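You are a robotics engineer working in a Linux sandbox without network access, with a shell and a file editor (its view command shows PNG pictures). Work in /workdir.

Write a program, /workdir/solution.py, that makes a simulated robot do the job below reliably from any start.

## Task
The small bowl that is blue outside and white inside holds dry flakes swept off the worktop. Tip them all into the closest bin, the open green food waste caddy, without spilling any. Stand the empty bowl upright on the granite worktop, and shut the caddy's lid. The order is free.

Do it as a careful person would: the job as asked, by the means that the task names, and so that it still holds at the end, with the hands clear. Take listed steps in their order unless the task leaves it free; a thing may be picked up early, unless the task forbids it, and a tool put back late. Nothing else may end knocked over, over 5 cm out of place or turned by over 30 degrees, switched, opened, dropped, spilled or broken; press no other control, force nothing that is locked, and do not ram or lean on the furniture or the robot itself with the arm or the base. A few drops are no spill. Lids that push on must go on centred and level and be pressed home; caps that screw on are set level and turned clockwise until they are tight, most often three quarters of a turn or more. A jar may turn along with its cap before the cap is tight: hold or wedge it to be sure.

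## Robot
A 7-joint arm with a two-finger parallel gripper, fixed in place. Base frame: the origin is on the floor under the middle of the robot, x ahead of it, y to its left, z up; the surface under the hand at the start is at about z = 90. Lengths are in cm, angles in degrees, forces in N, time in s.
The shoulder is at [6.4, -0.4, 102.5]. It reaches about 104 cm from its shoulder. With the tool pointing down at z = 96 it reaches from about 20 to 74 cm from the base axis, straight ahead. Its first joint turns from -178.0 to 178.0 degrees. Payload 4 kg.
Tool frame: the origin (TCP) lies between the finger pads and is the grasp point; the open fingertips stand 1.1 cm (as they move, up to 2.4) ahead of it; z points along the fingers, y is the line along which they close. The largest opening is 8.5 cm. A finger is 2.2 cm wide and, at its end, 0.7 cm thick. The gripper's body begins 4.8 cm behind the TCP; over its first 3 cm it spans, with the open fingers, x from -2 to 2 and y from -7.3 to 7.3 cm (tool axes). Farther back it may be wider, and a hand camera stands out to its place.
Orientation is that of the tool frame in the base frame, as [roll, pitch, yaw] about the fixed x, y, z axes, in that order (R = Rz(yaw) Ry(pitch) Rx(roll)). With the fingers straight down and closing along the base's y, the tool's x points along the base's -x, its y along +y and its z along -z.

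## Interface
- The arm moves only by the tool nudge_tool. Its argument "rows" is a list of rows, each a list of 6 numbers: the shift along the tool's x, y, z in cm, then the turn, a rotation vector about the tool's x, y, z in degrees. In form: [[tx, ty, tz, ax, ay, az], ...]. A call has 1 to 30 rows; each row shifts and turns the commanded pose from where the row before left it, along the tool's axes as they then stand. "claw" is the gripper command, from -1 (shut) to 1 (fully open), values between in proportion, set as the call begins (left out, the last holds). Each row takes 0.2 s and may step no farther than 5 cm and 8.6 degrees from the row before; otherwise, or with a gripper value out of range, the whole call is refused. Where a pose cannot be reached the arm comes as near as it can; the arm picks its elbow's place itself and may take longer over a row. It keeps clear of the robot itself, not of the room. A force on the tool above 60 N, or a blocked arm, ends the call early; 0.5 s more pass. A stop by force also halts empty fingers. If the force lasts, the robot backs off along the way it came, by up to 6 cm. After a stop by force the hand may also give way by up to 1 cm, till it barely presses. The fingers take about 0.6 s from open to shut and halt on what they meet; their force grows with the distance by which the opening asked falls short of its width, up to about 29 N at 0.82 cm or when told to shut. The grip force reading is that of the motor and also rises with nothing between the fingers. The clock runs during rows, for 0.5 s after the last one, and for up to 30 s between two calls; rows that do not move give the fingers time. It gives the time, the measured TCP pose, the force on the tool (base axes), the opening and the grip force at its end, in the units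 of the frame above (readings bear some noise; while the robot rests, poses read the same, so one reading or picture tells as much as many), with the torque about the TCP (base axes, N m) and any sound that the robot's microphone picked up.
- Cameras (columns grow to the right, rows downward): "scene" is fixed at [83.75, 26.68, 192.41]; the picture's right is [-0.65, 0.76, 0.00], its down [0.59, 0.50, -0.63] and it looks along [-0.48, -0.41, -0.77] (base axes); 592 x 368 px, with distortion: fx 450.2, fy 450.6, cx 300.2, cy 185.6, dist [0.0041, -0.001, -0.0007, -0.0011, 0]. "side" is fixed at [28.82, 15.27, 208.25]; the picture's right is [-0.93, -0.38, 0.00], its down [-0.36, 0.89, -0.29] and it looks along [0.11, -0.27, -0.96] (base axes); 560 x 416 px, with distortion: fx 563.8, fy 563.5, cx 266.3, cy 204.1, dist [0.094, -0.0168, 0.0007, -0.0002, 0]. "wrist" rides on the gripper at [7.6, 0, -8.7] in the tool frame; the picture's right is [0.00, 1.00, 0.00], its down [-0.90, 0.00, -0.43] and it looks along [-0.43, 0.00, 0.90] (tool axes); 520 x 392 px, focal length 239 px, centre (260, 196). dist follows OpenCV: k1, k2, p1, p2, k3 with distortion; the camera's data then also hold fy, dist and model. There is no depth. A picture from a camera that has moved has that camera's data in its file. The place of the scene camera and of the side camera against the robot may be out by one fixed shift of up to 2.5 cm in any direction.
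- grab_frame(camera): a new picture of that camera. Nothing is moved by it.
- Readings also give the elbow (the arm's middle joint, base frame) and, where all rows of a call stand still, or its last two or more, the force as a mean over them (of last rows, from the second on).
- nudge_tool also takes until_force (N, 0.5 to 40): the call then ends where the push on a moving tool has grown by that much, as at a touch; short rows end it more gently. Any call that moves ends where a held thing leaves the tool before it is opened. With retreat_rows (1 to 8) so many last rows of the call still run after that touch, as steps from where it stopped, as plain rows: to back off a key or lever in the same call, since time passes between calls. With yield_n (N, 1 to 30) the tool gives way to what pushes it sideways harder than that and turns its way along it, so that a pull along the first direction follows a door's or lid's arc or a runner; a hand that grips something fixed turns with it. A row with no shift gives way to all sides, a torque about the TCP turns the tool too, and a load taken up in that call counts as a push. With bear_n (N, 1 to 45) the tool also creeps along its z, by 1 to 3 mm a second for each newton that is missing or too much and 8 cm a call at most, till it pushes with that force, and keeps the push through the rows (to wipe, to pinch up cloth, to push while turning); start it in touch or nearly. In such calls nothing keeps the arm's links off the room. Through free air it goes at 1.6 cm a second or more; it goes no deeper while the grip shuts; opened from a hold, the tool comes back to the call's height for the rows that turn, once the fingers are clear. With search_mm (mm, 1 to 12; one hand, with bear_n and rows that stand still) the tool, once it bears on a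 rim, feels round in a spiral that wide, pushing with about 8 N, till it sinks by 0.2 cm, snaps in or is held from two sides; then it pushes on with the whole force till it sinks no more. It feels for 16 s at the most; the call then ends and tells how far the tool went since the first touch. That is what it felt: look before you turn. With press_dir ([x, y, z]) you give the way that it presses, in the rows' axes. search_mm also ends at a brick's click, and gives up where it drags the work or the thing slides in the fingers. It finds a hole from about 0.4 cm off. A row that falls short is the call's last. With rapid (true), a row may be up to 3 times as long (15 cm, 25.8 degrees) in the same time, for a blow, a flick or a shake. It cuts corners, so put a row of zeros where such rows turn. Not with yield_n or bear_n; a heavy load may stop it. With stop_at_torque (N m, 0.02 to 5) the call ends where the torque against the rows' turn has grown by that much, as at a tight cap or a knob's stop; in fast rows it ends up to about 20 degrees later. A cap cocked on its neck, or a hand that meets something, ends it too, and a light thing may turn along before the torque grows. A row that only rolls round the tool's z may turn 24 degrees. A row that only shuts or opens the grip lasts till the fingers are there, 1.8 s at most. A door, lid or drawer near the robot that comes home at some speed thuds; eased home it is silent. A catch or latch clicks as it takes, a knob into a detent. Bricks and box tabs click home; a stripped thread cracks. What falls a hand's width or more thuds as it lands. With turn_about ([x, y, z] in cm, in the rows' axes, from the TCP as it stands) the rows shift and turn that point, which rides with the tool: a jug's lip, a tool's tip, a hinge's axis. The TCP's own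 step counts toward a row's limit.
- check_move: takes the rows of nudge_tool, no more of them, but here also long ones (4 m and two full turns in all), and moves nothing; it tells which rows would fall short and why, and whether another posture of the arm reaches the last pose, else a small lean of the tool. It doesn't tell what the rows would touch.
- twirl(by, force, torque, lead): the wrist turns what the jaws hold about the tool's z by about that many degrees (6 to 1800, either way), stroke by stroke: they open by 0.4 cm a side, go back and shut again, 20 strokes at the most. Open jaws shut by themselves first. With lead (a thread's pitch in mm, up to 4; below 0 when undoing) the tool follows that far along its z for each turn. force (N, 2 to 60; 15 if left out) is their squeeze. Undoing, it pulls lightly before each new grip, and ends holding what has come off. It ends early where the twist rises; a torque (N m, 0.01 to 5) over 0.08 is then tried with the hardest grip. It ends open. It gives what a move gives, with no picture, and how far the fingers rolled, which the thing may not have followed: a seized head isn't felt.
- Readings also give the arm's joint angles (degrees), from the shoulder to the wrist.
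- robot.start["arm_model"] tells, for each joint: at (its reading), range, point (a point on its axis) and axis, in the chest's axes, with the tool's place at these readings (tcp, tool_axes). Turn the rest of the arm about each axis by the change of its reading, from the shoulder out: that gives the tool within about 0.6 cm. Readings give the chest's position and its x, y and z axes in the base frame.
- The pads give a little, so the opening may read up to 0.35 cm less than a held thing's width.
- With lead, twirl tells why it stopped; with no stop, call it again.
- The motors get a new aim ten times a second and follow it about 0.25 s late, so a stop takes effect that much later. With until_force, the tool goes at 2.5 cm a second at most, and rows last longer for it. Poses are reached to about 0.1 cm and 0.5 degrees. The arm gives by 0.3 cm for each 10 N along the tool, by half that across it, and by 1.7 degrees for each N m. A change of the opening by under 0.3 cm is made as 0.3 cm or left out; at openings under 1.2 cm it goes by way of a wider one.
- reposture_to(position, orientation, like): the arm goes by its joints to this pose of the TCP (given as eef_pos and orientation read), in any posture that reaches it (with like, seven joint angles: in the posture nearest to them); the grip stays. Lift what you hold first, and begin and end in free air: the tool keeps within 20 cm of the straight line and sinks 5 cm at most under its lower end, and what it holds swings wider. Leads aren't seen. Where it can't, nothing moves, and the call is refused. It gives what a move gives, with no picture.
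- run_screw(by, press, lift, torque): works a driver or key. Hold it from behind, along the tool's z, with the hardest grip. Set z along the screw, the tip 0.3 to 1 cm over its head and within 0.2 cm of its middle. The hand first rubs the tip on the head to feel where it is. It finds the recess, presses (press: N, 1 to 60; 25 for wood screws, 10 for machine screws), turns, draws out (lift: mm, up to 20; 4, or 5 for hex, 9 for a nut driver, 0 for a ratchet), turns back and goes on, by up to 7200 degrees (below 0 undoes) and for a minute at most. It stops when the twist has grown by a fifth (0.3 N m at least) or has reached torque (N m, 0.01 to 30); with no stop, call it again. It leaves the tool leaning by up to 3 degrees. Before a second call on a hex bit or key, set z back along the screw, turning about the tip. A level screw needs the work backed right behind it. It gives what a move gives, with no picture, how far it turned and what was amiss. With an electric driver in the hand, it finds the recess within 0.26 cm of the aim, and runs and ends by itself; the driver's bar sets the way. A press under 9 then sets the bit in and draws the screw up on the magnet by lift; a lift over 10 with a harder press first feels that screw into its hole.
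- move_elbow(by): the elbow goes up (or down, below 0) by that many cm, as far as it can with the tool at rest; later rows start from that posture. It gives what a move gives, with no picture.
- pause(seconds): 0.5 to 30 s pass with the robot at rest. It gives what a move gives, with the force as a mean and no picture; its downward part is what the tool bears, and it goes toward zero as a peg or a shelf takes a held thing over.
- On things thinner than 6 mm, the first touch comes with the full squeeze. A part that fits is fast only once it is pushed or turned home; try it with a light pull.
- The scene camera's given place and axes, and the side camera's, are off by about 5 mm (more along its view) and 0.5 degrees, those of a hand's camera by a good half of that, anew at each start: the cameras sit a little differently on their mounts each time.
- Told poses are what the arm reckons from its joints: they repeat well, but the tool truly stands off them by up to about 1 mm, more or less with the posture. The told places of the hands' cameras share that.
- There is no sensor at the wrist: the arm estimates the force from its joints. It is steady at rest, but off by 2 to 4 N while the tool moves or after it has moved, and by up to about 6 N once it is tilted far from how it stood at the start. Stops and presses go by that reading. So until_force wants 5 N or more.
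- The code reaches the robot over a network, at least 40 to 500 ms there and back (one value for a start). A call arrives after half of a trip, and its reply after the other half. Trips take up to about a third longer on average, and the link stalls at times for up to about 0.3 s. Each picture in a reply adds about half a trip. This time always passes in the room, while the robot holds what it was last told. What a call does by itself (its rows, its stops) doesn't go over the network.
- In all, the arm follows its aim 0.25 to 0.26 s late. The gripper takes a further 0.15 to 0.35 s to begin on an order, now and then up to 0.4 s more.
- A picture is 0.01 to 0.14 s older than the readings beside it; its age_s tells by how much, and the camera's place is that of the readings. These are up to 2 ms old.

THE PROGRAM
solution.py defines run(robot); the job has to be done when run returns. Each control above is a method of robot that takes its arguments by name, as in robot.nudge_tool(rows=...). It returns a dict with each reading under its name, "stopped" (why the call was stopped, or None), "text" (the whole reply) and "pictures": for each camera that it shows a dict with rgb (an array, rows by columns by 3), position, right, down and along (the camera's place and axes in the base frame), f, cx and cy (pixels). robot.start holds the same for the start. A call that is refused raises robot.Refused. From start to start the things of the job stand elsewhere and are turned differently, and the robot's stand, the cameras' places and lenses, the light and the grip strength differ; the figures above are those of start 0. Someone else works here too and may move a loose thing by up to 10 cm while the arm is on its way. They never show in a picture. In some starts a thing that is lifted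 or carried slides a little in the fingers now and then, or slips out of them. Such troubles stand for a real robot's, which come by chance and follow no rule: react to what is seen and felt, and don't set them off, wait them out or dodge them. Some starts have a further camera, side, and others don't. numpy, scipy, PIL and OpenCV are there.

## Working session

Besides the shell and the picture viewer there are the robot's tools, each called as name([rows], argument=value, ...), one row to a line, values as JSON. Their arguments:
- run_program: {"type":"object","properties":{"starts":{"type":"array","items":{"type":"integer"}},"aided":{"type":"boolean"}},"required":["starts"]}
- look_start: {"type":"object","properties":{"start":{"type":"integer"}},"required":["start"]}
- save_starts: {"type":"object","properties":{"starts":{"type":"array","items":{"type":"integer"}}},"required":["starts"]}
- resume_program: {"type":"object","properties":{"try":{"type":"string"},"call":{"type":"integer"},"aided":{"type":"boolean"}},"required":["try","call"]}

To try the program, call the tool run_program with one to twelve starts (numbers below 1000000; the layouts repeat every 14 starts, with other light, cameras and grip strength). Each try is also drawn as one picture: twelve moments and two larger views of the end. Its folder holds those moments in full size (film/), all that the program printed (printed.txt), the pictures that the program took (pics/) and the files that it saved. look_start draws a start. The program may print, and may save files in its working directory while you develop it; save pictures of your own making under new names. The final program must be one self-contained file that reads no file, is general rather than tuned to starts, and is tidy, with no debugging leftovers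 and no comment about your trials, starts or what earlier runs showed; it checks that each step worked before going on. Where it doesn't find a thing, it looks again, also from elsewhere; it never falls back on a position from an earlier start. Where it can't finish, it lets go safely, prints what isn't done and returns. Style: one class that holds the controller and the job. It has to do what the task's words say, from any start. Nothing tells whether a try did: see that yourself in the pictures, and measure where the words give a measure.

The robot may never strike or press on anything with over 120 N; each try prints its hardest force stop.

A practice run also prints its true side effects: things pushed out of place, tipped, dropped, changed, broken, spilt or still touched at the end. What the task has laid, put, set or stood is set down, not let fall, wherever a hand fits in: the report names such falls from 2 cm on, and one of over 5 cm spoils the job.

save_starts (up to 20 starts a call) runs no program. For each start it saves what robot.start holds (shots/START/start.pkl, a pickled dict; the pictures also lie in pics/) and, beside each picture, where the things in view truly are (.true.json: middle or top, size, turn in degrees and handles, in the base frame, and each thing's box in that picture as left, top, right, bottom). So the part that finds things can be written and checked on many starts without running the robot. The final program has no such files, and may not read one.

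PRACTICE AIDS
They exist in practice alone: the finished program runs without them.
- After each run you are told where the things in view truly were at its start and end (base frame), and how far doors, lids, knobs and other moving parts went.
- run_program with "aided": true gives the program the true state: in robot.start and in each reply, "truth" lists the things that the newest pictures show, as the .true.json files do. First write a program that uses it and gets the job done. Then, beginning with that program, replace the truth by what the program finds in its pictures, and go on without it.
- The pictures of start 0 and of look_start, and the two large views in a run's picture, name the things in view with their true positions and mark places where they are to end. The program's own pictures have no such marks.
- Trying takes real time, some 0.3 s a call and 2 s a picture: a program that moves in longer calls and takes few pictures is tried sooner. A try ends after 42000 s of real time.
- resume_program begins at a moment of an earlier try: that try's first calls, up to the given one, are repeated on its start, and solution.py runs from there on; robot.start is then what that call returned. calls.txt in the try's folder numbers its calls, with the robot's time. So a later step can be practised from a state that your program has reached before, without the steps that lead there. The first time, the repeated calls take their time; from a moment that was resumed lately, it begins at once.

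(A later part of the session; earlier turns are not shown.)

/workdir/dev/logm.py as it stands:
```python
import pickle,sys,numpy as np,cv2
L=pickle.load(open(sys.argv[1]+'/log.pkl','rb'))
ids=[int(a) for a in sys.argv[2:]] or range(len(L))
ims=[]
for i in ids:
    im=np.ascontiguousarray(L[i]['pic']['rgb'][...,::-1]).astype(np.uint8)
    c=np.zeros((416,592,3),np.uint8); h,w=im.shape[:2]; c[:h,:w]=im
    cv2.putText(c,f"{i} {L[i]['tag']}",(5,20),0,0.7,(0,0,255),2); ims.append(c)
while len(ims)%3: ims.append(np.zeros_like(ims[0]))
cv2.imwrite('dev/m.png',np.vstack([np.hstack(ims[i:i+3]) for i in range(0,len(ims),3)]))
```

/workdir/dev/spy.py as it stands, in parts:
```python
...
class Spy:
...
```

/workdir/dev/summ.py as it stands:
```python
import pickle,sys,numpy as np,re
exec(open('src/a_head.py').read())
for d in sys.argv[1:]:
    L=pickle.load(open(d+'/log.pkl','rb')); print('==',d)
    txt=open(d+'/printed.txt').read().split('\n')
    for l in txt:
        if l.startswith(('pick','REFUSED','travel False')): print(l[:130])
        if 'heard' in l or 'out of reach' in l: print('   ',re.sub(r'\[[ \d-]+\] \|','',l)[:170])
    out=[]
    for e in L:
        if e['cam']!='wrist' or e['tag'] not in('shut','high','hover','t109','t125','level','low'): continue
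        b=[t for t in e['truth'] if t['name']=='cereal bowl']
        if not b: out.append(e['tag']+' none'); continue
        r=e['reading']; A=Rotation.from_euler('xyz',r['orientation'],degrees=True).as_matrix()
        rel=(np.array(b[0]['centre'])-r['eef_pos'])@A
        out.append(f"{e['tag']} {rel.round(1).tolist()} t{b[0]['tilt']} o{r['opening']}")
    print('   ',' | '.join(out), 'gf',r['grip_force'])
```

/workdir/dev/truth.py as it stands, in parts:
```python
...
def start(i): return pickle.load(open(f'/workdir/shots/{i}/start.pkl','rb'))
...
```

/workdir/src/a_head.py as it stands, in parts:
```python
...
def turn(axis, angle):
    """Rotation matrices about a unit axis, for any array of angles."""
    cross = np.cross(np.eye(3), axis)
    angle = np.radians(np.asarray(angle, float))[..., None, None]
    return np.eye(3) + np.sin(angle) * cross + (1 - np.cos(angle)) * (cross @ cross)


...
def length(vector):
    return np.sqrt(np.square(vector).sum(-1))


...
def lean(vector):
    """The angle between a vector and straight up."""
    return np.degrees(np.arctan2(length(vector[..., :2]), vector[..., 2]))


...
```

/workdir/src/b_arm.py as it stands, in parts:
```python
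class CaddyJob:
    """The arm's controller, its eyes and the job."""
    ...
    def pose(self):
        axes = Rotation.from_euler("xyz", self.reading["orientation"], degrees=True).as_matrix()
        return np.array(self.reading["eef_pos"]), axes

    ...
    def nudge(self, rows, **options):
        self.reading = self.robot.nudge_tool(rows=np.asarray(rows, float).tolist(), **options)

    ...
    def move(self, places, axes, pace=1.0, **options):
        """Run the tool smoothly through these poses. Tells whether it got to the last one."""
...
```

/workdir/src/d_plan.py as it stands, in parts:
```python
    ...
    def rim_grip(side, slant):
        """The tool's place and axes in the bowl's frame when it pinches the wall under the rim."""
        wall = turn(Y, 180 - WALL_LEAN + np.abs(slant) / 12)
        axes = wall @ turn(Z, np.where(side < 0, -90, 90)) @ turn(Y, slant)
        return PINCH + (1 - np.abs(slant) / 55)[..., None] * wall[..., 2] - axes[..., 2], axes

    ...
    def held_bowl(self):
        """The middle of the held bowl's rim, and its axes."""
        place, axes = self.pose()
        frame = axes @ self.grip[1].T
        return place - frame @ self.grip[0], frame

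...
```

```bash
cd /workdir && python3 dev/summ.py runs/011_start* | grep -v heard | cut -c1-330; cut -c1-200 runs/011_start11/printed.txt | head -42
```

```text
== runs/011_start10
pick 4.753674599946991 side=1.0 heading=0.6 slant=28 swivel=49 lip=-7.0 twist=-62 veer=-7.6 hover=6.1 gap=4.5 aim_x=0.2 aim_y=-1.5
    shut [-1.7, 6.2, 4.1] t0 o1.29 | high [-1.6, 6.2, 4.1] t0 o1.29 | hover [-1.6, 6.1, 4.1] t0 o1.29 | t109 [-1.5, 6.2, 4.0] t108 o1.29 | t125 [-1.5, 6.3, 4.0] t123 o1.29 | level [-1.4, 6.3, 4.0] t1 o1.29 | low [-1.5, 6.3, 4.0] t2 o1.29 gf 39.2
== runs/011_start11
pick 3.5034094451330917 side=-1.0 heading=93 slant=23 swivel=27 lip=0.3 twist=-1.7 veer=4.8 hover=0.2 gap=3.0 aim_x=0.2 aim_y=-0.4
    shut [-1.4, -6.1, 4.2] t1 o1.15 | high [-2.9, -3.0, 7.0] t31 o2.09 | hover [-2.4, -4.6, 6.2] t18 o1.75 | t109 [-1.3, -6.7, 3.9] t97 o1.03 | t125 [-1.2, -6.8, 3.4] t108 o1.03 | level [-1.5, -6.2, 5.2] t2 o1.01 | low [-1.7, -6.3, 5.7] t1 o0.91 gf 21.2
== runs/011_start12
pick 2.724523911863512 side=-1.0 heading=102 slant=13 swivel=-20 lip=-7.0 twist=-1.6 veer=-4.9 hover=0.0 gap=3.0 aim_x=0.1 aim_y=0
    shut [-0.7, -6.1, 4.2] t1 o1.1 | high [-0.8, -6.1, 4.3] t2 o1.1 | hover [-0.6, -6.2, 4.3] t4 o1.03 | t109 [-0.3, -6.1, 4.5] t107 o1.03 | t125 [-0.3, -6.2, 4.5] t123 o1.03 | level [-0.2, -6.2, 4.6] t9 o0.99 | low [-0.2, -6.1, 5.5] t8 o0.99 gf 44.7
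== runs/011_start13
pick 3.4770647831144084 side=1.0 heading=27 slant=-5.4 swivel=-9.6 lip=21 twist=28 veer=1.1 hover=5.2 gap=3.9 aim_x=0.3 aim_y=0.3 
    shut [0.4, 6.0, 4.3] t0 o1.21 | high [0.6, 5.9, 4.5] t2 o1.21 | hover [0.6, 5.9, 4.4] t2 o1.21 | t109 [0.5, 6.0, 4.4] t111 o1.21 | t125 [0.5, 6.0, 4.4] t127 o1.21 | level [0.5, 6.0, 4.4] t2 o1.21 | low [0.5, 5.9, 4.4] t2 o1.21 gf 23.5
== runs/011_start14
pick 3.245266635620707 side=1.0 heading=-59 slant=2.1 swivel=19 lip=-8.0 twist=-10 veer=-3.8 hover=0.0 gap=3.7 aim_x=0.0 aim_y=-0.
    shut [-0.1, 6.1, 4.4] t0 o1.19 | high [-0.2, 6.0, 4.4] t0 o1.19 | hover [-0.2, 6.0, 4.4] t0 o1.19 | t109 [-0.2, 6.1, 4.3] t109 o1.19 | t125 [-0.1, 6.1, 4.3] t124 o1.19 | level [-0.2, 6.0, 4.3] t0 o1.19 | low [-0.1, 6.1, 4.4] t0 o1.19 gf 21.4
== runs/011_start8
pick 3.2912375853891427 side=-1.0 heading=78 slant=21 swivel=4.0 lip=-7.6 twist=-4.4 veer=-2.1 hover=1.9 gap=3.0 aim_x=0.0 aim_y=0
    shut [-1.3, -6.2, 4.2] t1 o1.28 | high [-1.2, -6.2, 4.2] t1 o1.28 | hover [-1.2, -6.2, 4.1] t1 o1.28 | t109 [-1.1, -6.3, 4.1] t106 o1.24 | t125 [-1.1, -6.4, 4.1] t122 o1.24 | level [-1.0, -6.3, 4.0] t2 o1.24 | low [-1.1, -6.3, 4.1] t3 o1.24 gf 29.6
== runs/011_start9
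pick 5.061315870993987 side=-1.0 heading=87 slant=33 swivel=47 lip=9.7 twist=53 veer=3.3 hover=0.3 gap=3.9 aim_x=0.1 aim_y=-0.2 ro
    shut [-1.7, -6.3, 3.7] t3 o1.2 | high [-1.7, -6.2, 3.7] t3 o1.2 | hover [-1.8, -6.2, 3.7] t3 o1.2 | t109 [-1.8, -6.4, 4.0] t104 o1.08 | t125 [-1.8, -6.4, 3.9] t119 o1.08 | level [-1.7, -6.3, 4.0] t6 o1.08 | low [-1.7, -6.4, 4.0] t6 o1.08 gf 41.7
truth [63.8 -7.8 11. ] [ 54.6 -46.   96.8]
  nudge 1.4 [47.71, 14.57, 112.92] F [1.2, -1.8, -0.8] op 8.52 0.0 [-16  28 -62  69  25  97 140] | bowl [54.6, -46.0, 93.4] 0 lid 108.0  
  repos 4.0 [65.84, 2.94, 131.34] F [0.7, 0.0, -2.2] op 8.52 0.1 [-43  25 -64  54  11  70 118] | bowl [54.6, -46.0, 93.4] 0 lid 108.0  
  repos 6.4 [55.36, 3.22, 140.32] F [-0.3, 1.2, -0.3] op 8.52 0.1 [-72  26 -83  57 -19  76 105] | bowl [54.6, -46.0, 93.4] 0 lid 108.0  
  repos 8.6 [40.1, -23.53, 133.38] F [0.2, -2.1, -0.1] op 8.52 0.0 [-98  25 -71  50 -16 103  79] | bowl [54.6, -46.0, 93.4] 0 lid 108.0  
travel True
truth [63.8 -7.8 11. ] [ 54.6 -46.   96.8]
pick 3.5034094451330917 side=-1.0 heading=93 slant=23 swivel=27 lip=0.3 twist=-1.7 veer=4.8 hover=0.2 gap=3.0 aim_x=0.2 aim_y=-0.4 round=70 lift_x=-1.1 lift_y=0.2 out_x=0.1 out_y=0.2 out_z=0.4 in_x=0.
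  repos 23.1 [44.75, -32.2, 126.85] F [-0.3, 0.2, 1.1] op 8.52 0.0 [-89  27 -55  52 -11  92  48] | bowl [54.6, -46.0, 93.4] 0 lid 108.0  
  repos 25.6 [47.02, -40.87, 120.19] F [-0.7, -1.3, -0.7] op 8.52 0.0 [-79  28 -38  55  -7  80  18] | bowl [54.6, -46.0, 93.4] 0 lid 108.0  
  repos 27.9 [47.07, -49.1, 114.75] F [1.2, -1.5, -1.5] op 8.52 0.1 [-67  29 -19  58  -5  69 -10] | bowl [54.6, -46.0, 93.4] 0 lid 108.0  
travel True
truth [63.8 -7.8 11. ] [ 54.6 -46.   96.8]
  nudge 29.6 [47.05, -49.04, 114.65] F [-0.4, -1.7, -1.9] op 3.96 0.2 [-67  29 -19  58  -5  68 -10] | bowl [54.6, -46.0, 93.4] 0 lid 108.0  ['mean force: [0.54, -1.53, -1.69]']
  nudge 31.7 [46.35, -50.17, 101.33] F [1.9, -2.8, -1.3] op 3.96 0.0 [-70  33 -19  77  -7  47  -4] | bowl [54.6, -46.0, 93.4] 0 lid 108.0  
truth [63.8 -7.8 11. ] [ 54.6 -46.   96.8]
  nudge 34.0 [48.1, -49.28, 95.77] F [-0.5, -1.2, -0.1] op 3.96 0.1 [-67  36 -18  82  -6  38  -5] | bowl [54.6, -46.0, 93.4] 0 lid 108.0  
truth [63.8 -7.8 11. ] [ 54.6 -46.   96.8]
  nudge 35.3 [48.09, -49.27, 95.78] F [0.3, -0.4, -0.1] op 1.15 20.7 [-67  36 -18  82  -6  38  -5] | bowl [54.5, -46.0, 93.4] 1 lid 108.0  ['mean force: [-0.02, -0.84, -0.03]']
  nudge 37.2 [47.84, -49.2, 100.48] F [1.2, -2.8, -4.7] op 1.15 21.2 [-67  33 -17  78  -6  45  -6] | bowl [54.3, -45.9, 98.2] 1 lid 108.0  
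  nudge 39.5 [47.03, -49.13, 114.76] F [1.4, -1.6, -5.6] op 2.09 20.6 [-67  29 -18  58  -6  69 -10] | bowl [51.6, -46.5, 108.5] 31 lid 108.0  
pred [[-43.0, 44.0, -33.0, 28.0, -3.0, 98.0, 20.0], [28.0, 39.0, -2.0, 89.0, 101.0, 104.0, -29.0]]
  nudge 42.9 [56.91, -37.18, 119.75] F [-0.9, -0.6, -4.9] op 2.09 20.7 [-56  37 -26  36  -6  90   8] | bowl [59.2, -32.5, 113.5] 32 lid 108.0  
  nudge 45.4 [64.38, -23.91, 117.77] F [0.4, -2.2, -1.4] op 1.75 20.8 [-43  43 -29  28  -6  98  20] | bowl [64.2, -17.6, 112.8] 19 lid 108.0  
{'name': 'food waste caddy', 'centre': [63.6, -4.0, 99.4], 'size': [21.6, 19.0, 18.8], 'yaw': 104.0, 'tilt': 0, 'foot_top_z': [90.0, 108.8]}
  nudge 52.1 [64.2, -13.17, 125.85] F [2.4, -1.6, -3.6] op 1.08 21.1 [  4  19 -12  76  67  74  -9] | bowl [64.9, -14.1, 117.9] 74 lid 108.0  
  nudge 56.2 [63.47, -5.4, 126.02] F [3.1, -1.2, -2.4] op 1.03 20.8 [ 23  30  -6  86  93  93 -26] | bowl [64.1, -9.6, 119.4] 97 lid 108.0  
  nudge 59.1 [63.5, -1.64, 124.35] F [3.4, -1.6, -1.0] op 1.03 21.1 [ 28  39  -3  88 101 104 -29] | bowl [63.9, -7.0, 118.9] 108 lid 108.0  
  nudge 65.8 [64.35, -23.84, 117.78] F [-1.7, -3.3, -4.2] op 1.01 21.1 [-42  43 -27  28  -7  98  21] | bowl [64.7, -16.2, 114.6] 2 lid 108.0  
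  nudge 69.9 [46.94, -49.1, 114.55] F [2.7, -0.6, -4.4] op 0.91 20.4 [-66  29 -16  58  -7  69  -9] | bowl [54.0, -45.9, 110.9] 1 lid 108.0  
  nudge 72.2 [47.9, -49.26, 100.42] F [0.1, -4.2, -2.7] op 0.91 21.2 [-67  33 -17  78  -8  46  -6] | bowl [55.0, -46.1, 96.8] 1 lid 108.0  
  nudge 74.0 [48.19, -49.2, 97.67] F [1.1, -0.9, -3.8] op 0.91 20.6 [-66  34 -16  81  -8  41  -5] | bowl [55.2, -46.0, 94.0] 1 lid 108.0  
  nudge 76.6 [48.13, -49.24, 97.11] F [1.2, -1.3, -2.6] op 0.89 21.0 [-67  35 -17  82  -8  40  -4] | bowl [55.2, -46.1, 93.5] 2 lid 108.0 stopped in row 10: the force on the tool changed by as much as
  nudge 77.9 [48.18, -49.15, 97.1] F [0.6, -1.4, -1.3] op 4.03 0.1 [-66  35 -17  82  -8  40  -5] | bowl [55.3, -46.1, 93.4] 0 lid 108.0  ['mean force: [0.81, -1.22, -1.78]']
  nudge 80.6 [47.14, -49.1, 114.82] F [1.4, -1.3, -0.6] op 4.03 0.0 [-65  29 -14  57  -8  69  -9] | bowl [55.3, -46.1, 93.4] 0 lid 108.0  
truth [63.6 -4.  14. ] [ 55.3 -46.1  96.8]
  nudge 82.3 [47.11, -49.1, 114.72] F [0.1, -0.4, -1.7] op 0.0 14.8 [-65  29 -14  58  -8  69  -9] | bowl [55.3, -46.1, 93.4] 0 lid 108.0  ['mean force: [0.23, -0.35, -1.67]']
push 0.7658082285619646 along=17 across=-1.9 toward=49 lean=55 roll=-141 swivel=7.1 [-85.  10. -35.  89. -48.  93.  62.]
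  repos 84.7 [46.24, -36.42, 115.56] F [0.6, 0.1, -0.6] op 0.0 15.7 [-72  22 -22  68 -20  77  14] | bowl [55.3, -46.1, 93.4] 0 lid 108.0  
  repos 86.8 [44.93, -23.6, 118.29] F [0.6, -1.8, -0.6] op 0.0 15.0 [-80  16 -30  79 -34  84  38] | bowl [55.3, -46.1, 93.4] 0 lid 108.0  
  repos 88.8 [43.14, -11.6, 122.03] F [1.0, 0.7, -0.2] op 0.0 14.4 [-85  10 -35  89 -48  93  62] | bowl [55.3, -46.1, 93.4] 0 lid 108.0  
travel True
```

```bash
cd /workdir && python3 - <<'E'
import pickle
L=pickle.load(open('runs/011_start11/log.pkl','rb'))
print([(i,e['tag'],e['cam']) for i,e in enumerate(L)])
E
python3 dev/logm.py runs/011_start11 0 1 2 3 4 5 6 7 8
```

```text
[(0, 'survey', 'scene'), (1, 'survey', 'side'), (2, 'survey', 'wrist'), (3, 'over', 'wrist'), (4, 'near', 'wrist'), (5, 'shut', 'wrist'), (6, 'high', 'scene'), (7, 'high', 'wrist'), (8, 'hover', 'scene'), (9, 'hover', 'side'), (10, 'hover', 'wrist'), (11, 't109', 'wrist'), (12, 't125', 'wrist'), (13, 'level', 'wrist'), (14, 'low', 'wrist'), (15, 'left', 'wrist'), (16, 'behind', 'scene'), (17, 'behind', 'side'), (18, 'behind', 'wrist'), (19, 'pushed', 'scene'), (20, 'pushed', 'side'), (21, 'pushed', 'wrist'), (22, 'end', 'scene'), (23, 'end', 'wrist')]
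```

View /workdir/dev/m.png

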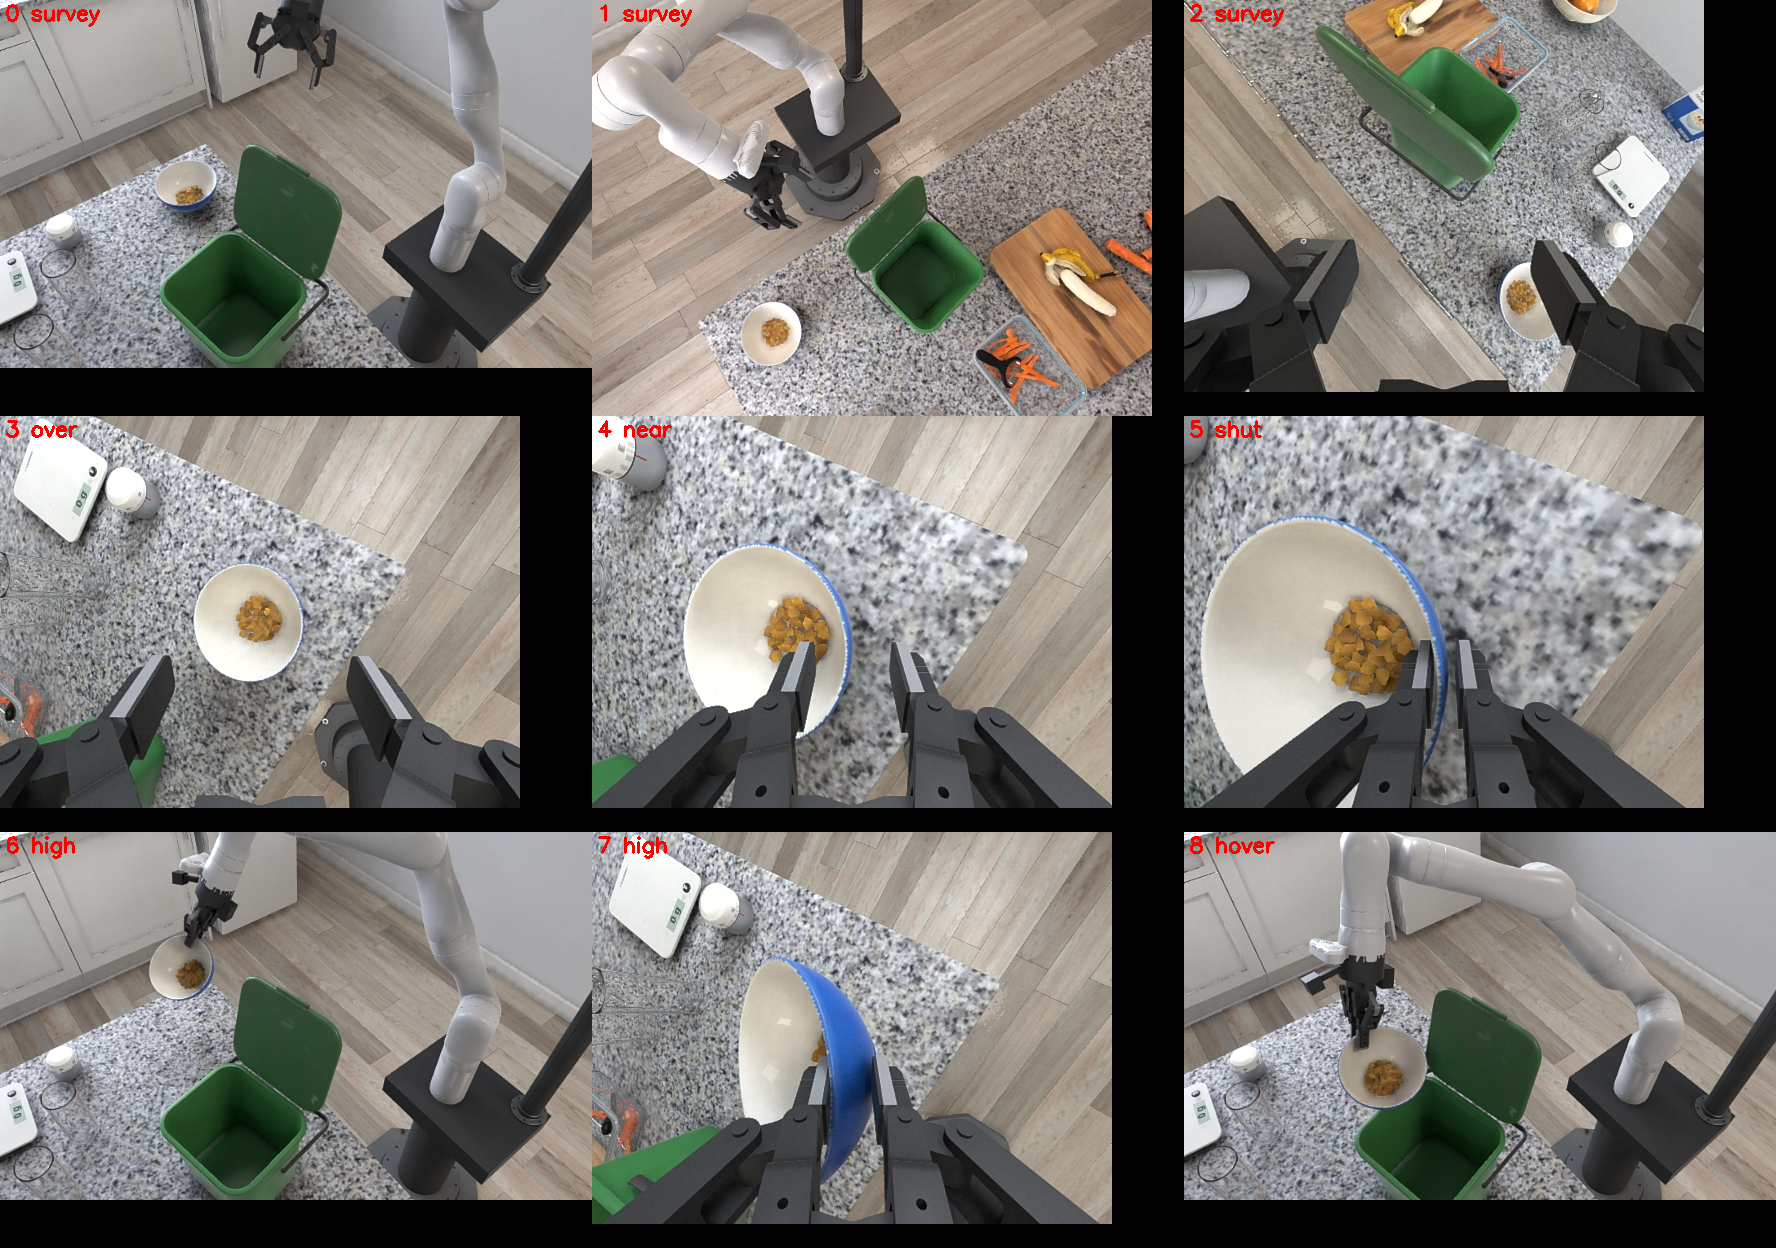

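```bash
cd /workdir && cat > dev/tagm.py <<'E'
import pickle,sys,numpy as np,cv2,glob
tag,cam=sys.argv[1],sys.argv[2]; ims=[]
for d in sys.argv[3:]:
    for e in pickle.load(open(d+'/log.pkl','rb')):
        if e['tag']==tag and e['cam']==cam:
            im=cv2.resize(np.ascontiguousarray(e['pic']['rgb'][...,::-1]).astype(np.uint8),(312,235),interpolation=cv2.INTER_AREA)
            b=[t for t in e['truth'] or [] if t['name']=='cereal bowl']
            cv2.putText(im,d.split('start')[-1]+(f" t{b[0]['tilt']}" if b else ''),(5,20),0,0.6,(0,0,255),2); ims.append(im)
while len(ims)%5: ims.append(np.zeros_like(ims[0]))
cv2.imwrite('dev/m.png',np.vstack([np.hstack(ims[i:i+5]) for i in range(0,len(ims),5)]))
E
python3 dev/tagm.py t109 wrist runs/009* runs/01[01]*; cp dev/m.png dev/m1.png;  python3 dev/tagm.py level wrist runs/009* runs/01[01]*; python3 - <<'E'
import pickle
L=pickle.load(open('/workdir/runs/011_start11/log.pkl','rb'))
print([t for t in L[7]['truth'] if 'bowl' in t['name'] or 'flake' in t['name']][:3]); print(set(t['name'] for e in L for t in e['truth']))
E
```

```text
[{'name': 'cereal bowl', 'centre': [51.6, -46.6, 108.5], 'size': [15.0, 14.8, 6.8], 'yaw': -2.0, 'tilt': 31, 'foot_top_z': [100.3, 116.6]}]
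{'vegetable peeler', 'food waste caddy handle', 'foot end of the peeled banana', 'food waste caddy', 'carrot peeling', 'cereal bowl', 'carrot top', 'island worktop', 'dial', 'kitchen timer', 'glass dish', 'food waste caddy lid', 'tall glass'}
```

View /workdir/dev/m1.png

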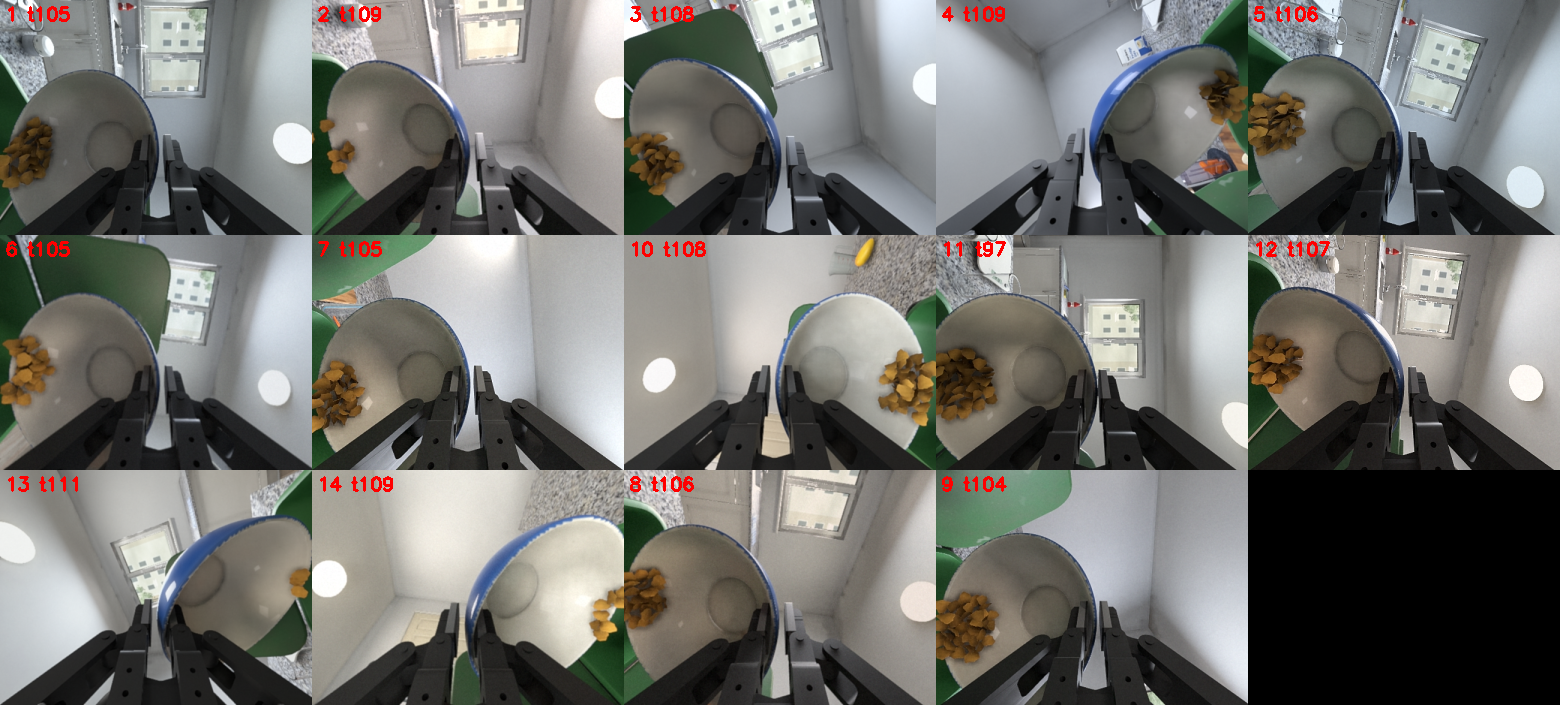

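View /workdir/dev/m.png

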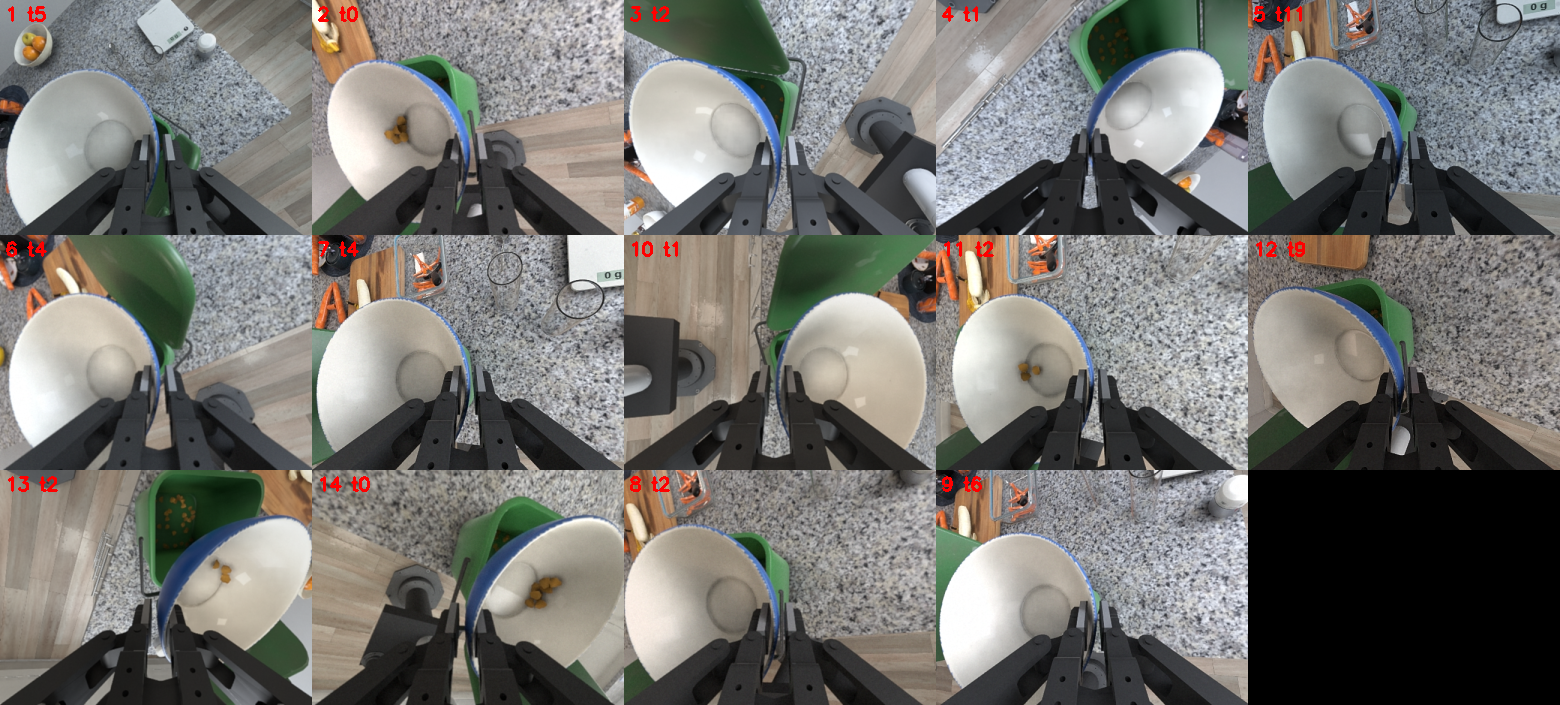

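```bash
cd /workdir && python3 - <<'E'
import pickle,numpy as np,cv2
ims=[]
for d in ['010_start2','011_start11','011_start13','011_start14']:
    for e in pickle.load(open('runs/'+d+'/log.pkl','rb')):
        if e['tag']=='t125': ims.append(e['pic']['rgb'][...,::-1])
cv2.imwrite('dev/m.png',np.vstack([np.hstack(ims[:2]),np.hstack(ims[2:])]))
E
cat runs/010_start2/calls.txt | cut -c1-110 | sed -n 15,36p
```

```text
15 33.5 s nudge_tool
16 34.9 s nudge_tool
17 35.1 s grab_frame
18 37.0 s nudge_tool
19 39.3 s nudge_tool
20 39.4 s grab_frame
21 39.6 s grab_frame
22 42.4 s nudge_tool
23 45.0 s nudge_tool
24 45.2 s grab_frame
25 45.4 s grab_frame
26 45.6 s grab_frame
27 51.3 s nudge_tool
28 55.4 s nudge_tool
29 55.6 s grab_frame
30 58.3 s nudge_tool
31 58.4 s grab_frame
32 64.8 s nudge_tool
33 64.9 s grab_frame
34 68.7 s nudge_tool
35 71.1 s nudge_tool
36 71.2 s grab_frame
```

View /workdir/dev/m.png

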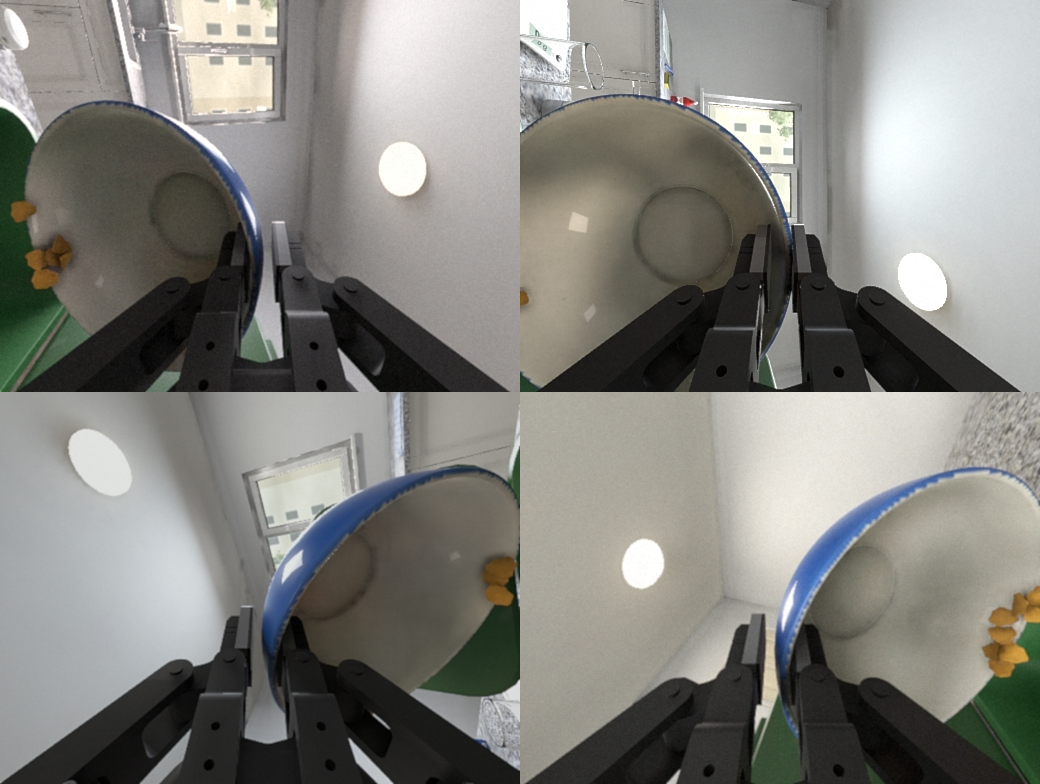

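```bash
cd /workdir && cat > dev/x1.py <<'E'
def run(robot):
    r=Spy(robot); st=pickle.load(open('/workdir/shots/2/start.pkl','rb')) if 'arm_model' not in robot.start else robot.start
    r.start=dict(st,**robot.start); r.start['pictures']=st['pictures']; j=CaddyJob(r)
    def count(tag):
        r.tag=tag; im=r.grab_frame(camera='wrist')['pictures']['wrist']['rgb'].astype(float)
        R,G,B=np.moveaxis(im,-1,0); print(tag,'amber',int(((R>1.9*B)&(R>1.15*G)&(R>50)).sum()))
    p,A=j.pose(); side=-1 if A[2,1]>0 else 1
    b=np.array(r.T['cereal bowl']['centre']); rel=(b-p)@A
    sl=np.degrees(np.arcsin(-rel[0]/3.7)); g=j.rim_grip(np.array([side]),np.array([sl])); j.grip=(g[0][0],g[1][0])
    m,F=j.held_bowl(); print('tilt',lean(F[:,2]))
    ax=np.cross(Z,F[:,2]); ax/=length(ax); lip=m+7.45*np.cross(ax,F[:,2]); print(lip)
    count('0')
    for k in range(1,8):
        Rk=turn(ax,5*k); j.move(lip+Rk@(p-lip),Rk@A,.5); count(str(5*k))
    pickle.dump(r.log,open('log.pkl','wb'))
E
cat src/a_head.py src/b_arm.py src/d_plan.py dev/spy.py dev/x1.py > solution.py; grep -n "" runs/011_start14/calls.txt | sed -n 28,38p;  grep -n "" runs/011_start13/calls.txt | sed -n 26,36p
```

```text
28:28 67.3 s nudge_tool
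29:29 67.6 s grab_frame
30:30 70.5 s nudge_tool
31:31 70.7 s grab_frame
32:32 77.2 s nudge_tool
33:33 77.4 s grab_frame
34:34 82.3 s nudge_tool
35:35 84.7 s nudge_tool
36:36 84.9 s grab_frame
37:37 86.8 s nudge_tool
38:38 89.7 s nudge_tool
26:26 59.6 s grab_frame
27:27 62.5 s nudge_tool
28:28 62.7 s grab_frame
29:29 66.8 s nudge_tool
30:30 70.8 s nudge_tool
31:31 71.1 s grab_frame
32:32 75.7 s nudge_tool
33:33 78.0 s nudge_tool
34:34 78.3 s grab_frame
35:35 80.2 s nudge_tool
36:36 83.2 s nudge_tool
```

resume_program(try="010_start2", call=31, aided=true)

```text
start 2: the program ran to its end; ended at 71 s after 15 calls; force stops 0; side effects: bowl tipped; bowl is still touched; picture: runs/012_start2/film.png
truly, at the start (base frame, cm): cereal bowl middle [61.6, -40.3, 93.4], turned 110.0 degrees; food waste caddy middle [59.5, -9.2, 99.4], turned 81.0 degrees; island worktop top [107.0, 23.0, 90.0], turned -90.0 degrees; food waste caddy lid middle [46.6, -7.2, 117.9], turned to 108.0 degrees (shut 0.0, open 108.0); food waste caddy handle middle [50.3, -7.7, 105.3], turned to -94.0 degrees (shut -94.0, open 94.0)
truly, at the end (base frame, cm): cereal bowl middle [60.4, -4.0, 117.9], turned 165.0 degrees; food waste caddy middle [59.5, -9.2, 99.4], turned 81.0 degrees; island worktop top [107.0, 23.0, 90.0], turned -90.0 degrees; food waste caddy lid middle [46.6, -7.2, 117.9], turned to 108.0 degrees (shut 0.0, open 108.0); food waste caddy handle middle [50.3, -7.7, 105.3], turned to -94.0 degrees (shut -94.0, open 94.0)
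truly, parts that move: food waste caddy lid turns from 0 (shut) to 108 (open) degrees: 108 at the start, 108 to 108 on the way, 108 at the end; food waste caddy handle turns from -94 (shut) to 94 (open) degrees: -94 at the start, -94 to -94 on the way, -94 at the end; dial turns from 0 (shut) to 355 (open) degrees: 0 at the start, 0 to 0 on the way, 0 at the end; top island storage unit drawer slides from 0 (shut) to 475 (open) mm: 0 at the start, 0 to 0 on the way, 0 at the end; kitchen scale tare button slides from 0 (shut) to 2 (open) mm: -0 at the start, -0 to -0 on the way, -0 at the end; second island storage unit drawer slides from 0 (shut) to 475 (open) mm: 0 at the start, 0 to 0 on the way, 0 at the end
tilt 124.82036727644915
[ 59.35952226  -9.93435738 111.80460192]
0 amber 1724
  nudge 60.2 [60.36, -1.56, 123.76] F [-2.8, -2.1, -1.6] op 1.23 25.7 [ 43  54  33  71  77 104 -22] | bowl [59.8, -7.7, 119.7] 129 lid 108.0  
5 amber 0
  nudge 61.9 [60.58, -0.61, 123.06] F [-2.0, -1.8, -2.0] op 1.23 25.5 [ 45  58  38  72  77 102 -22] | bowl [59.9, -7.1, 119.5] 134 lid 108.0  
10 amber 0
  nudge 63.5 [60.85, 0.34, 122.09] F [-2.7, -1.4, -1.4] op 1.23 26.1 [ 45  61  39  73  78 103 -23] | bowl [60.1, -6.4, 119.1] 139 lid 108.0  
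15 amber 0
  nudge 65.2 [60.93, 1.21, 121.23] F [-0.9, -3.1, -1.2] op 1.23 26.2 [ 47  65  44  74  78 102 -24] | bowl [60.1, -5.8, 118.8] 144 lid 108.0  
20 amber 0
  nudge 66.8 [61.15, 1.91, 120.2] F [-2.1, -1.0, -0.5] op 1.23 26.0 [ 47  68  45  76  79 102 -26] | bowl [60.3, -5.3, 118.4] 149 lid 108.0  
25 amber 0
  nudge 68.5 [61.3, 2.66, 119.08] F [-1.8, -2.0, -1.6] op 1.23 25.2 [ 48  72  48  77  79 102 -27] | bowl [60.5, -4.6, 117.9] 154 lid 108.0  
30 amber 0
  nudge 70.3 [61.24, 3.33, 118.34] F [-2.7, -2.0, -2.1] op 1.23 25.7 [ 48  74  48  79  81 103 -29] | bowl [60.4, -4.0, 117.8] 159 lid 108.0  ['the wrist leant on something, up to 13 N']
35 amber 0
```

```bash
cd /workdir && sed -i "s/for k in range(1,8)/for k in range(1,7)/; s/turn(ax,5\*k)/turn(ax,4*k)/; s/count(str(5\*k))/count(str(4*k))/; s/side=-1 if A\[2,1\]>0 else 1/side=-1 if A[2,1]>0 else 1/" dev/x1.py && cat src/a_head.py src/b_arm.py src/d_plan.py dev/spy.py dev/x1.py > solution.py
```

```text
(no output)
```

resume_program(try="011_start14", call=31, aided=true)

```text
start 14: the program ran to its end; ended at 83 s after 13 calls; force stops 0; side effects: bowl tipped; bowl is still touched; picture: runs/013_start14/film.png
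truly, at the start (base frame, cm): cereal bowl middle [60.4, -28.8, 93.4], turned -7.0 degrees; food waste caddy middle [50.2, 4.3, 99.4], turned 103.0 degrees; island worktop top [97.0, 23.0, 90.0], turned -90.0 degrees; food waste caddy lid middle [37.5, 1.3, 117.9], turned to 108.0 degrees (shut 0.0, open 108.0); food waste caddy handle middle [41.1, 2.1, 105.3], turned to -94.0 degrees (shut -94.0, open 94.0); carrot top middle [87.4, 4.5, 90.9], turned -91.0 degrees; carrot peeling middle [88.1, -0.7, 90.7], turned -88.0 degrees; vegetable peeler middle [90.7, -4.0, 94.3], turned -150.0 degrees; tall glass middle [79.0, -30.7, 97.5], turned -90.0 degrees; tall glass middle [87.0, -19.7, 97.5], turned -90.0 degrees
truly, at the end (base frame, cm): cereal bowl middle [51.0, 0.6, 119.3], turned 89.0 degrees; food waste caddy middle [50.2, 4.3, 99.4], turned 103.0 degrees; food waste caddy lid middle [37.5, 1.3, 117.9], turned to 108.0 degrees (shut 0.0, open 108.0); food waste caddy handle middle [41.1, 2.1, 105.3], turned to -94.0 degrees (shut -94.0, open 94.0); tall glass middle [79.0, -30.7, 97.5], turned -90.0 degrees
truly, parts that move: food waste caddy lid turns from 0 (shut) to 108 (open) degrees: 108 at the start, 108 to 108 on the way, 108 at the end; food waste caddy handle turns from -94 (shut) to 94 (open) degrees: -94 at the start, -94 to -94 on the way, -94 at the end; dial turns from 0 (shut) to 355 (open) degrees: 0 at the start, 0 to 0 on the way, 0 at the end; top island storage unit drawer slides from 0 (shut) to 475 (open) mm: 0 at the start, 0 to 0 on the way, 0 at the end; second island storage unit drawer slides from 0 (shut) to 475 (open) mm: 0 at the start, 0 to 0 on the way, 0 at the end; kitchen scale tare button slides from 0 (shut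) to 2 (open) mm: -0 at the start, -0 to -0 on the way, -0 at the end
tilt 124.41551771036752
[ 49.9938411    5.0029462  112.49215071]
0 amber 2406
  nudge 72.8 [50.74, -2.97, 124.66] F [0.1, 2.1, 1.6] op 1.19 20.8 [-60  63 -62  72 -53 102  18] | bowl [50.4, 3.1, 120.4] 128 lid 108.0  
4 amber 2400
  nudge 74.7 [51.02, -3.77, 124.13] F [0.2, 1.0, 1.3] op 1.19 20.4 [-60  66 -62  73 -54 102  19] | bowl [50.6, 2.6, 120.3] 132 lid 108.0  
8 amber 0
  nudge 76.6 [51.18, -4.59, 123.45] F [0.4, -0.4, 1.6] op 1.19 20.9 [-60  68 -62  74 -55 102  20] | bowl [50.7, 2.0, 120.0] 136 lid 108.0  
12 amber 0
  nudge 78.5 [51.37, -5.22, 122.74] F [0.8, 2.8, 1.5] op 1.19 20.8 [-60  70 -62  75 -57 102  21] | bowl [50.8, 1.6, 119.8] 140 lid 108.0  
16 amber 0
  nudge 80.5 [51.47, -5.97, 122.03] F [0.4, 1.0, 1.1] op 1.19 21.2 [-60  73 -62  77 -58 102  22] | bowl [50.9, 1.0, 119.5] 144 lid 108.0  
20 amber 0
  nudge 82.5 [51.62, -6.55, 121.28] F [-0.7, 1.5, 0.9] op 1.19 20.1 [-60  76 -62  78 -59 102  23] | bowl [51.0, 0.6, 119.3] 148 lid 108.0  
24 amber 0
```

resume_program(try="011_start13", call=28, aided=true)

```text
start 13: the program ran to its end; ended at 75 s after 13 calls; force stops 0; side effects: bowl tipped; bowl is still touched; picture: runs/014_start13/film.png
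truly, at the start (base frame, cm): cereal bowl middle [58.8, -49.2, 93.4], turned 39.0 degrees; food waste caddy middle [57.0, -12.6, 99.4], turned -154.0 degrees; island worktop top [102.0, 18.0, 90.0], turned -90.0 degrees; food waste caddy lid middle [62.8, -24.3, 117.9], turned to 108.0 degrees (shut 0.0, open 108.0); food waste caddy handle middle [61.1, -21.0, 105.3], turned to -94.0 degrees (shut -94.0, open 94.0); banana peel middle [88.2, 23.4, 93.6], turned -90.0 degrees
truly, at the end (base frame, cm): cereal bowl middle [58.1, -8.7, 119.5], turned -135.0 degrees; food waste caddy middle [57.0, -12.6, 99.4], turned -154.0 degrees; island worktop top [102.0, 18.0, 90.0], turned -90.0 degrees; food waste caddy lid middle [62.8, -24.3, 117.9], turned to 108.0 degrees (shut 0.0, open 108.0); food waste caddy handle middle [61.1, -21.0, 105.3], turned to -94.0 degrees (shut -94.0, open 94.0)
truly, parts that move: food waste caddy lid turns from 0 (shut) to 108 (open) degrees: 108 at the start, 108 to 108 on the way, 108 at the end; food waste caddy handle turns from -94 (shut) to 94 (open) degrees: -94 at the start, -94 to -94 on the way, -94 at the end; dial turns from 0 (shut) to 355 (open) degrees: 0 at the start, 0 to 0 on the way, 0 at the end; top island storage unit drawer slides from 0 (shut) to 475 (open) mm: 0 at the start, 0 to 0 on the way, 0 at the end; kitchen scale tare button slides from 0 (shut) to 2 (open) mm: -0 at the start, -0 to -0 on the way, -0 at the end; second island storage unit drawer slides from 0 (shut) to 475 (open) mm: 0 at the start, 0 to 0 on the way, 0 at the end
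tilt 124.11886446151726
[ 56.73663637 -13.08923013 112.67426387]
0 amber 1188
  nudge 64.8 [56.55, -5.0, 124.4] F [-1.5, -1.1, -1.1] op 1.21 23.5 [ 48  54  46  78  70  98 141] | bowl [57.3, -11.2, 120.6] 130 lid 108.0  
4 amber 0
  nudge 66.7 [56.78, -4.12, 124.04] F [-0.2, -0.9, -1.3] op 1.21 23.6 [ 48  56  46  80  72  99 140] | bowl [57.4, -10.7, 120.6] 135 lid 108.0  
8 amber 0
  nudge 68.7 [57.11, -3.45, 123.3] F [-2.3, -0.5, 1.2] op 1.21 23.7 [ 48  59  46  80  73 100 139] | bowl [57.7, -10.2, 120.3] 139 lid 108.0  
12 amber 0
  nudge 70.6 [57.2, -2.75, 122.65] F [-1.4, -1.7, -0.1] op 1.21 24.3 [ 49  61  48  82  74  99 138] | bowl [57.7, -9.7, 120.1] 143 lid 108.0  
16 amber 0
  nudge 72.5 [57.45, -2.17, 122.01] F [-2.0, -2.1, 0.0] op 1.21 23.8 [ 48  64  48  82  76 100 137] | bowl [57.9, -9.3, 119.9] 147 lid 108.0  
20 amber 0
  nudge 74.5 [57.64, -1.51, 121.18] F [-1.3, -2.2, -1.1] op 1.21 22.8 [ 48  66  48  84  77 101 136] | bowl [58.1, -8.7, 119.6] 150 lid 108.0  
24 amber 0
```

```bash
cd /workdir && python3 - <<'E'
s=open('dev/x1.py').read()
a=s.index('    for k in range(1,7)'); b=s.index('    pickle.dump')
s=s[:a]+'''    for amp in (1,2,3,4):
        d=amp*F[:,2]@A; j.nudge([[*(-d*s),0,0,0] for s in (1,-1,1,-1,1,-1)]); count(str(amp))
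'''+s[b:]
open('dev/x2.py','w').write(s)
E
cat src/a_head.py src/b_arm.py src/d_plan.py dev/spy.py dev/x2.py > solution.py
```

```text
(no output)
```

resume_program(try="011_start14", call=31, aided=true)

```text
start 14: the program ran to its end; ended at 81 s after 9 calls; force stops 0; side effects: bowl tipped; bowl is still touched; picture: runs/015_start14/film.png
truly, at the start (base frame, cm): cereal bowl middle [60.4, -28.8, 93.4], turned -7.0 degrees; food waste caddy middle [50.2, 4.3, 99.4], turned 103.0 degrees; island worktop top [97.0, 23.0, 90.0], turned -90.0 degrees; food waste caddy lid middle [37.5, 1.3, 117.9], turned to 108.0 degrees (shut 0.0, open 108.0); food waste caddy handle middle [41.1, 2.1, 105.3], turned to -94.0 degrees (shut -94.0, open 94.0); carrot top middle [87.4, 4.5, 90.9], turned -91.0 degrees; carrot peeling middle [88.1, -0.7, 90.7], turned -88.0 degrees; vegetable peeler middle [90.7, -4.0, 94.3], turned -150.0 degrees; tall glass middle [79.0, -30.7, 97.5], turned -90.0 degrees; tall glass middle [87.0, -19.7, 97.5], turned -90.0 degrees
truly, at the end (base frame, cm): cereal bowl middle [50.3, 3.6, 120.5], turned 81.0 degrees; food waste caddy middle [50.2, 4.3, 99.4], turned 103.0 degrees; food waste caddy lid middle [37.5, 1.3, 117.9], turned to 108.0 degrees (shut 0.0, open 108.0); food waste caddy handle middle [41.1, 2.1, 105.3], turned to -94.0 degrees (shut -94.0, open 94.0)
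truly, parts that move: food waste caddy lid turns from 0 (shut) to 108 (open) degrees: 108 at the start, 108 to 108 on the way, 108 at the end; food waste caddy handle turns from -94 (shut) to 94 (open) degrees: -94 at the start, -94 to -94 on the way, -94 at the end
tilt 124.48835752790026
[ 50.00035342   5.00434263 112.48743906]
0 amber 2406
  nudge 73.2 [50.55, -2.17, 125.15] F [0.2, 2.7, 1.1] op 1.19 20.8 [-59  60 -61  71 -51 102  17] | bowl [50.3, 3.6, 120.5] 124 lid 108.0  
1 amber 0
  nudge 75.5 [50.49, -2.09, 125.25] F [0.8, 2.7, 0.1] op 1.19 20.2 [-59  60 -61  71 -52 102  17] | bowl [50.2, 3.7, 120.5] 124 lid 108.0  
2 amber 0
  nudge 77.8 [50.45, -2.09, 125.23] F [-1.3, 1.1, 1.7] op 1.19 20.3 [-59  60 -62  71 -51 101  17] | bowl [50.2, 3.7, 120.5] 124 lid 108.0  
3 amber 0
  nudge 80.3 [50.59, -2.17, 125.18] F [0.9, 0.3, 2.1] op 1.19 21.1 [-59  60 -61  70 -51 102  17] | bowl [50.3, 3.6, 120.5] 124 lid 108.0  
4 amber 0
```

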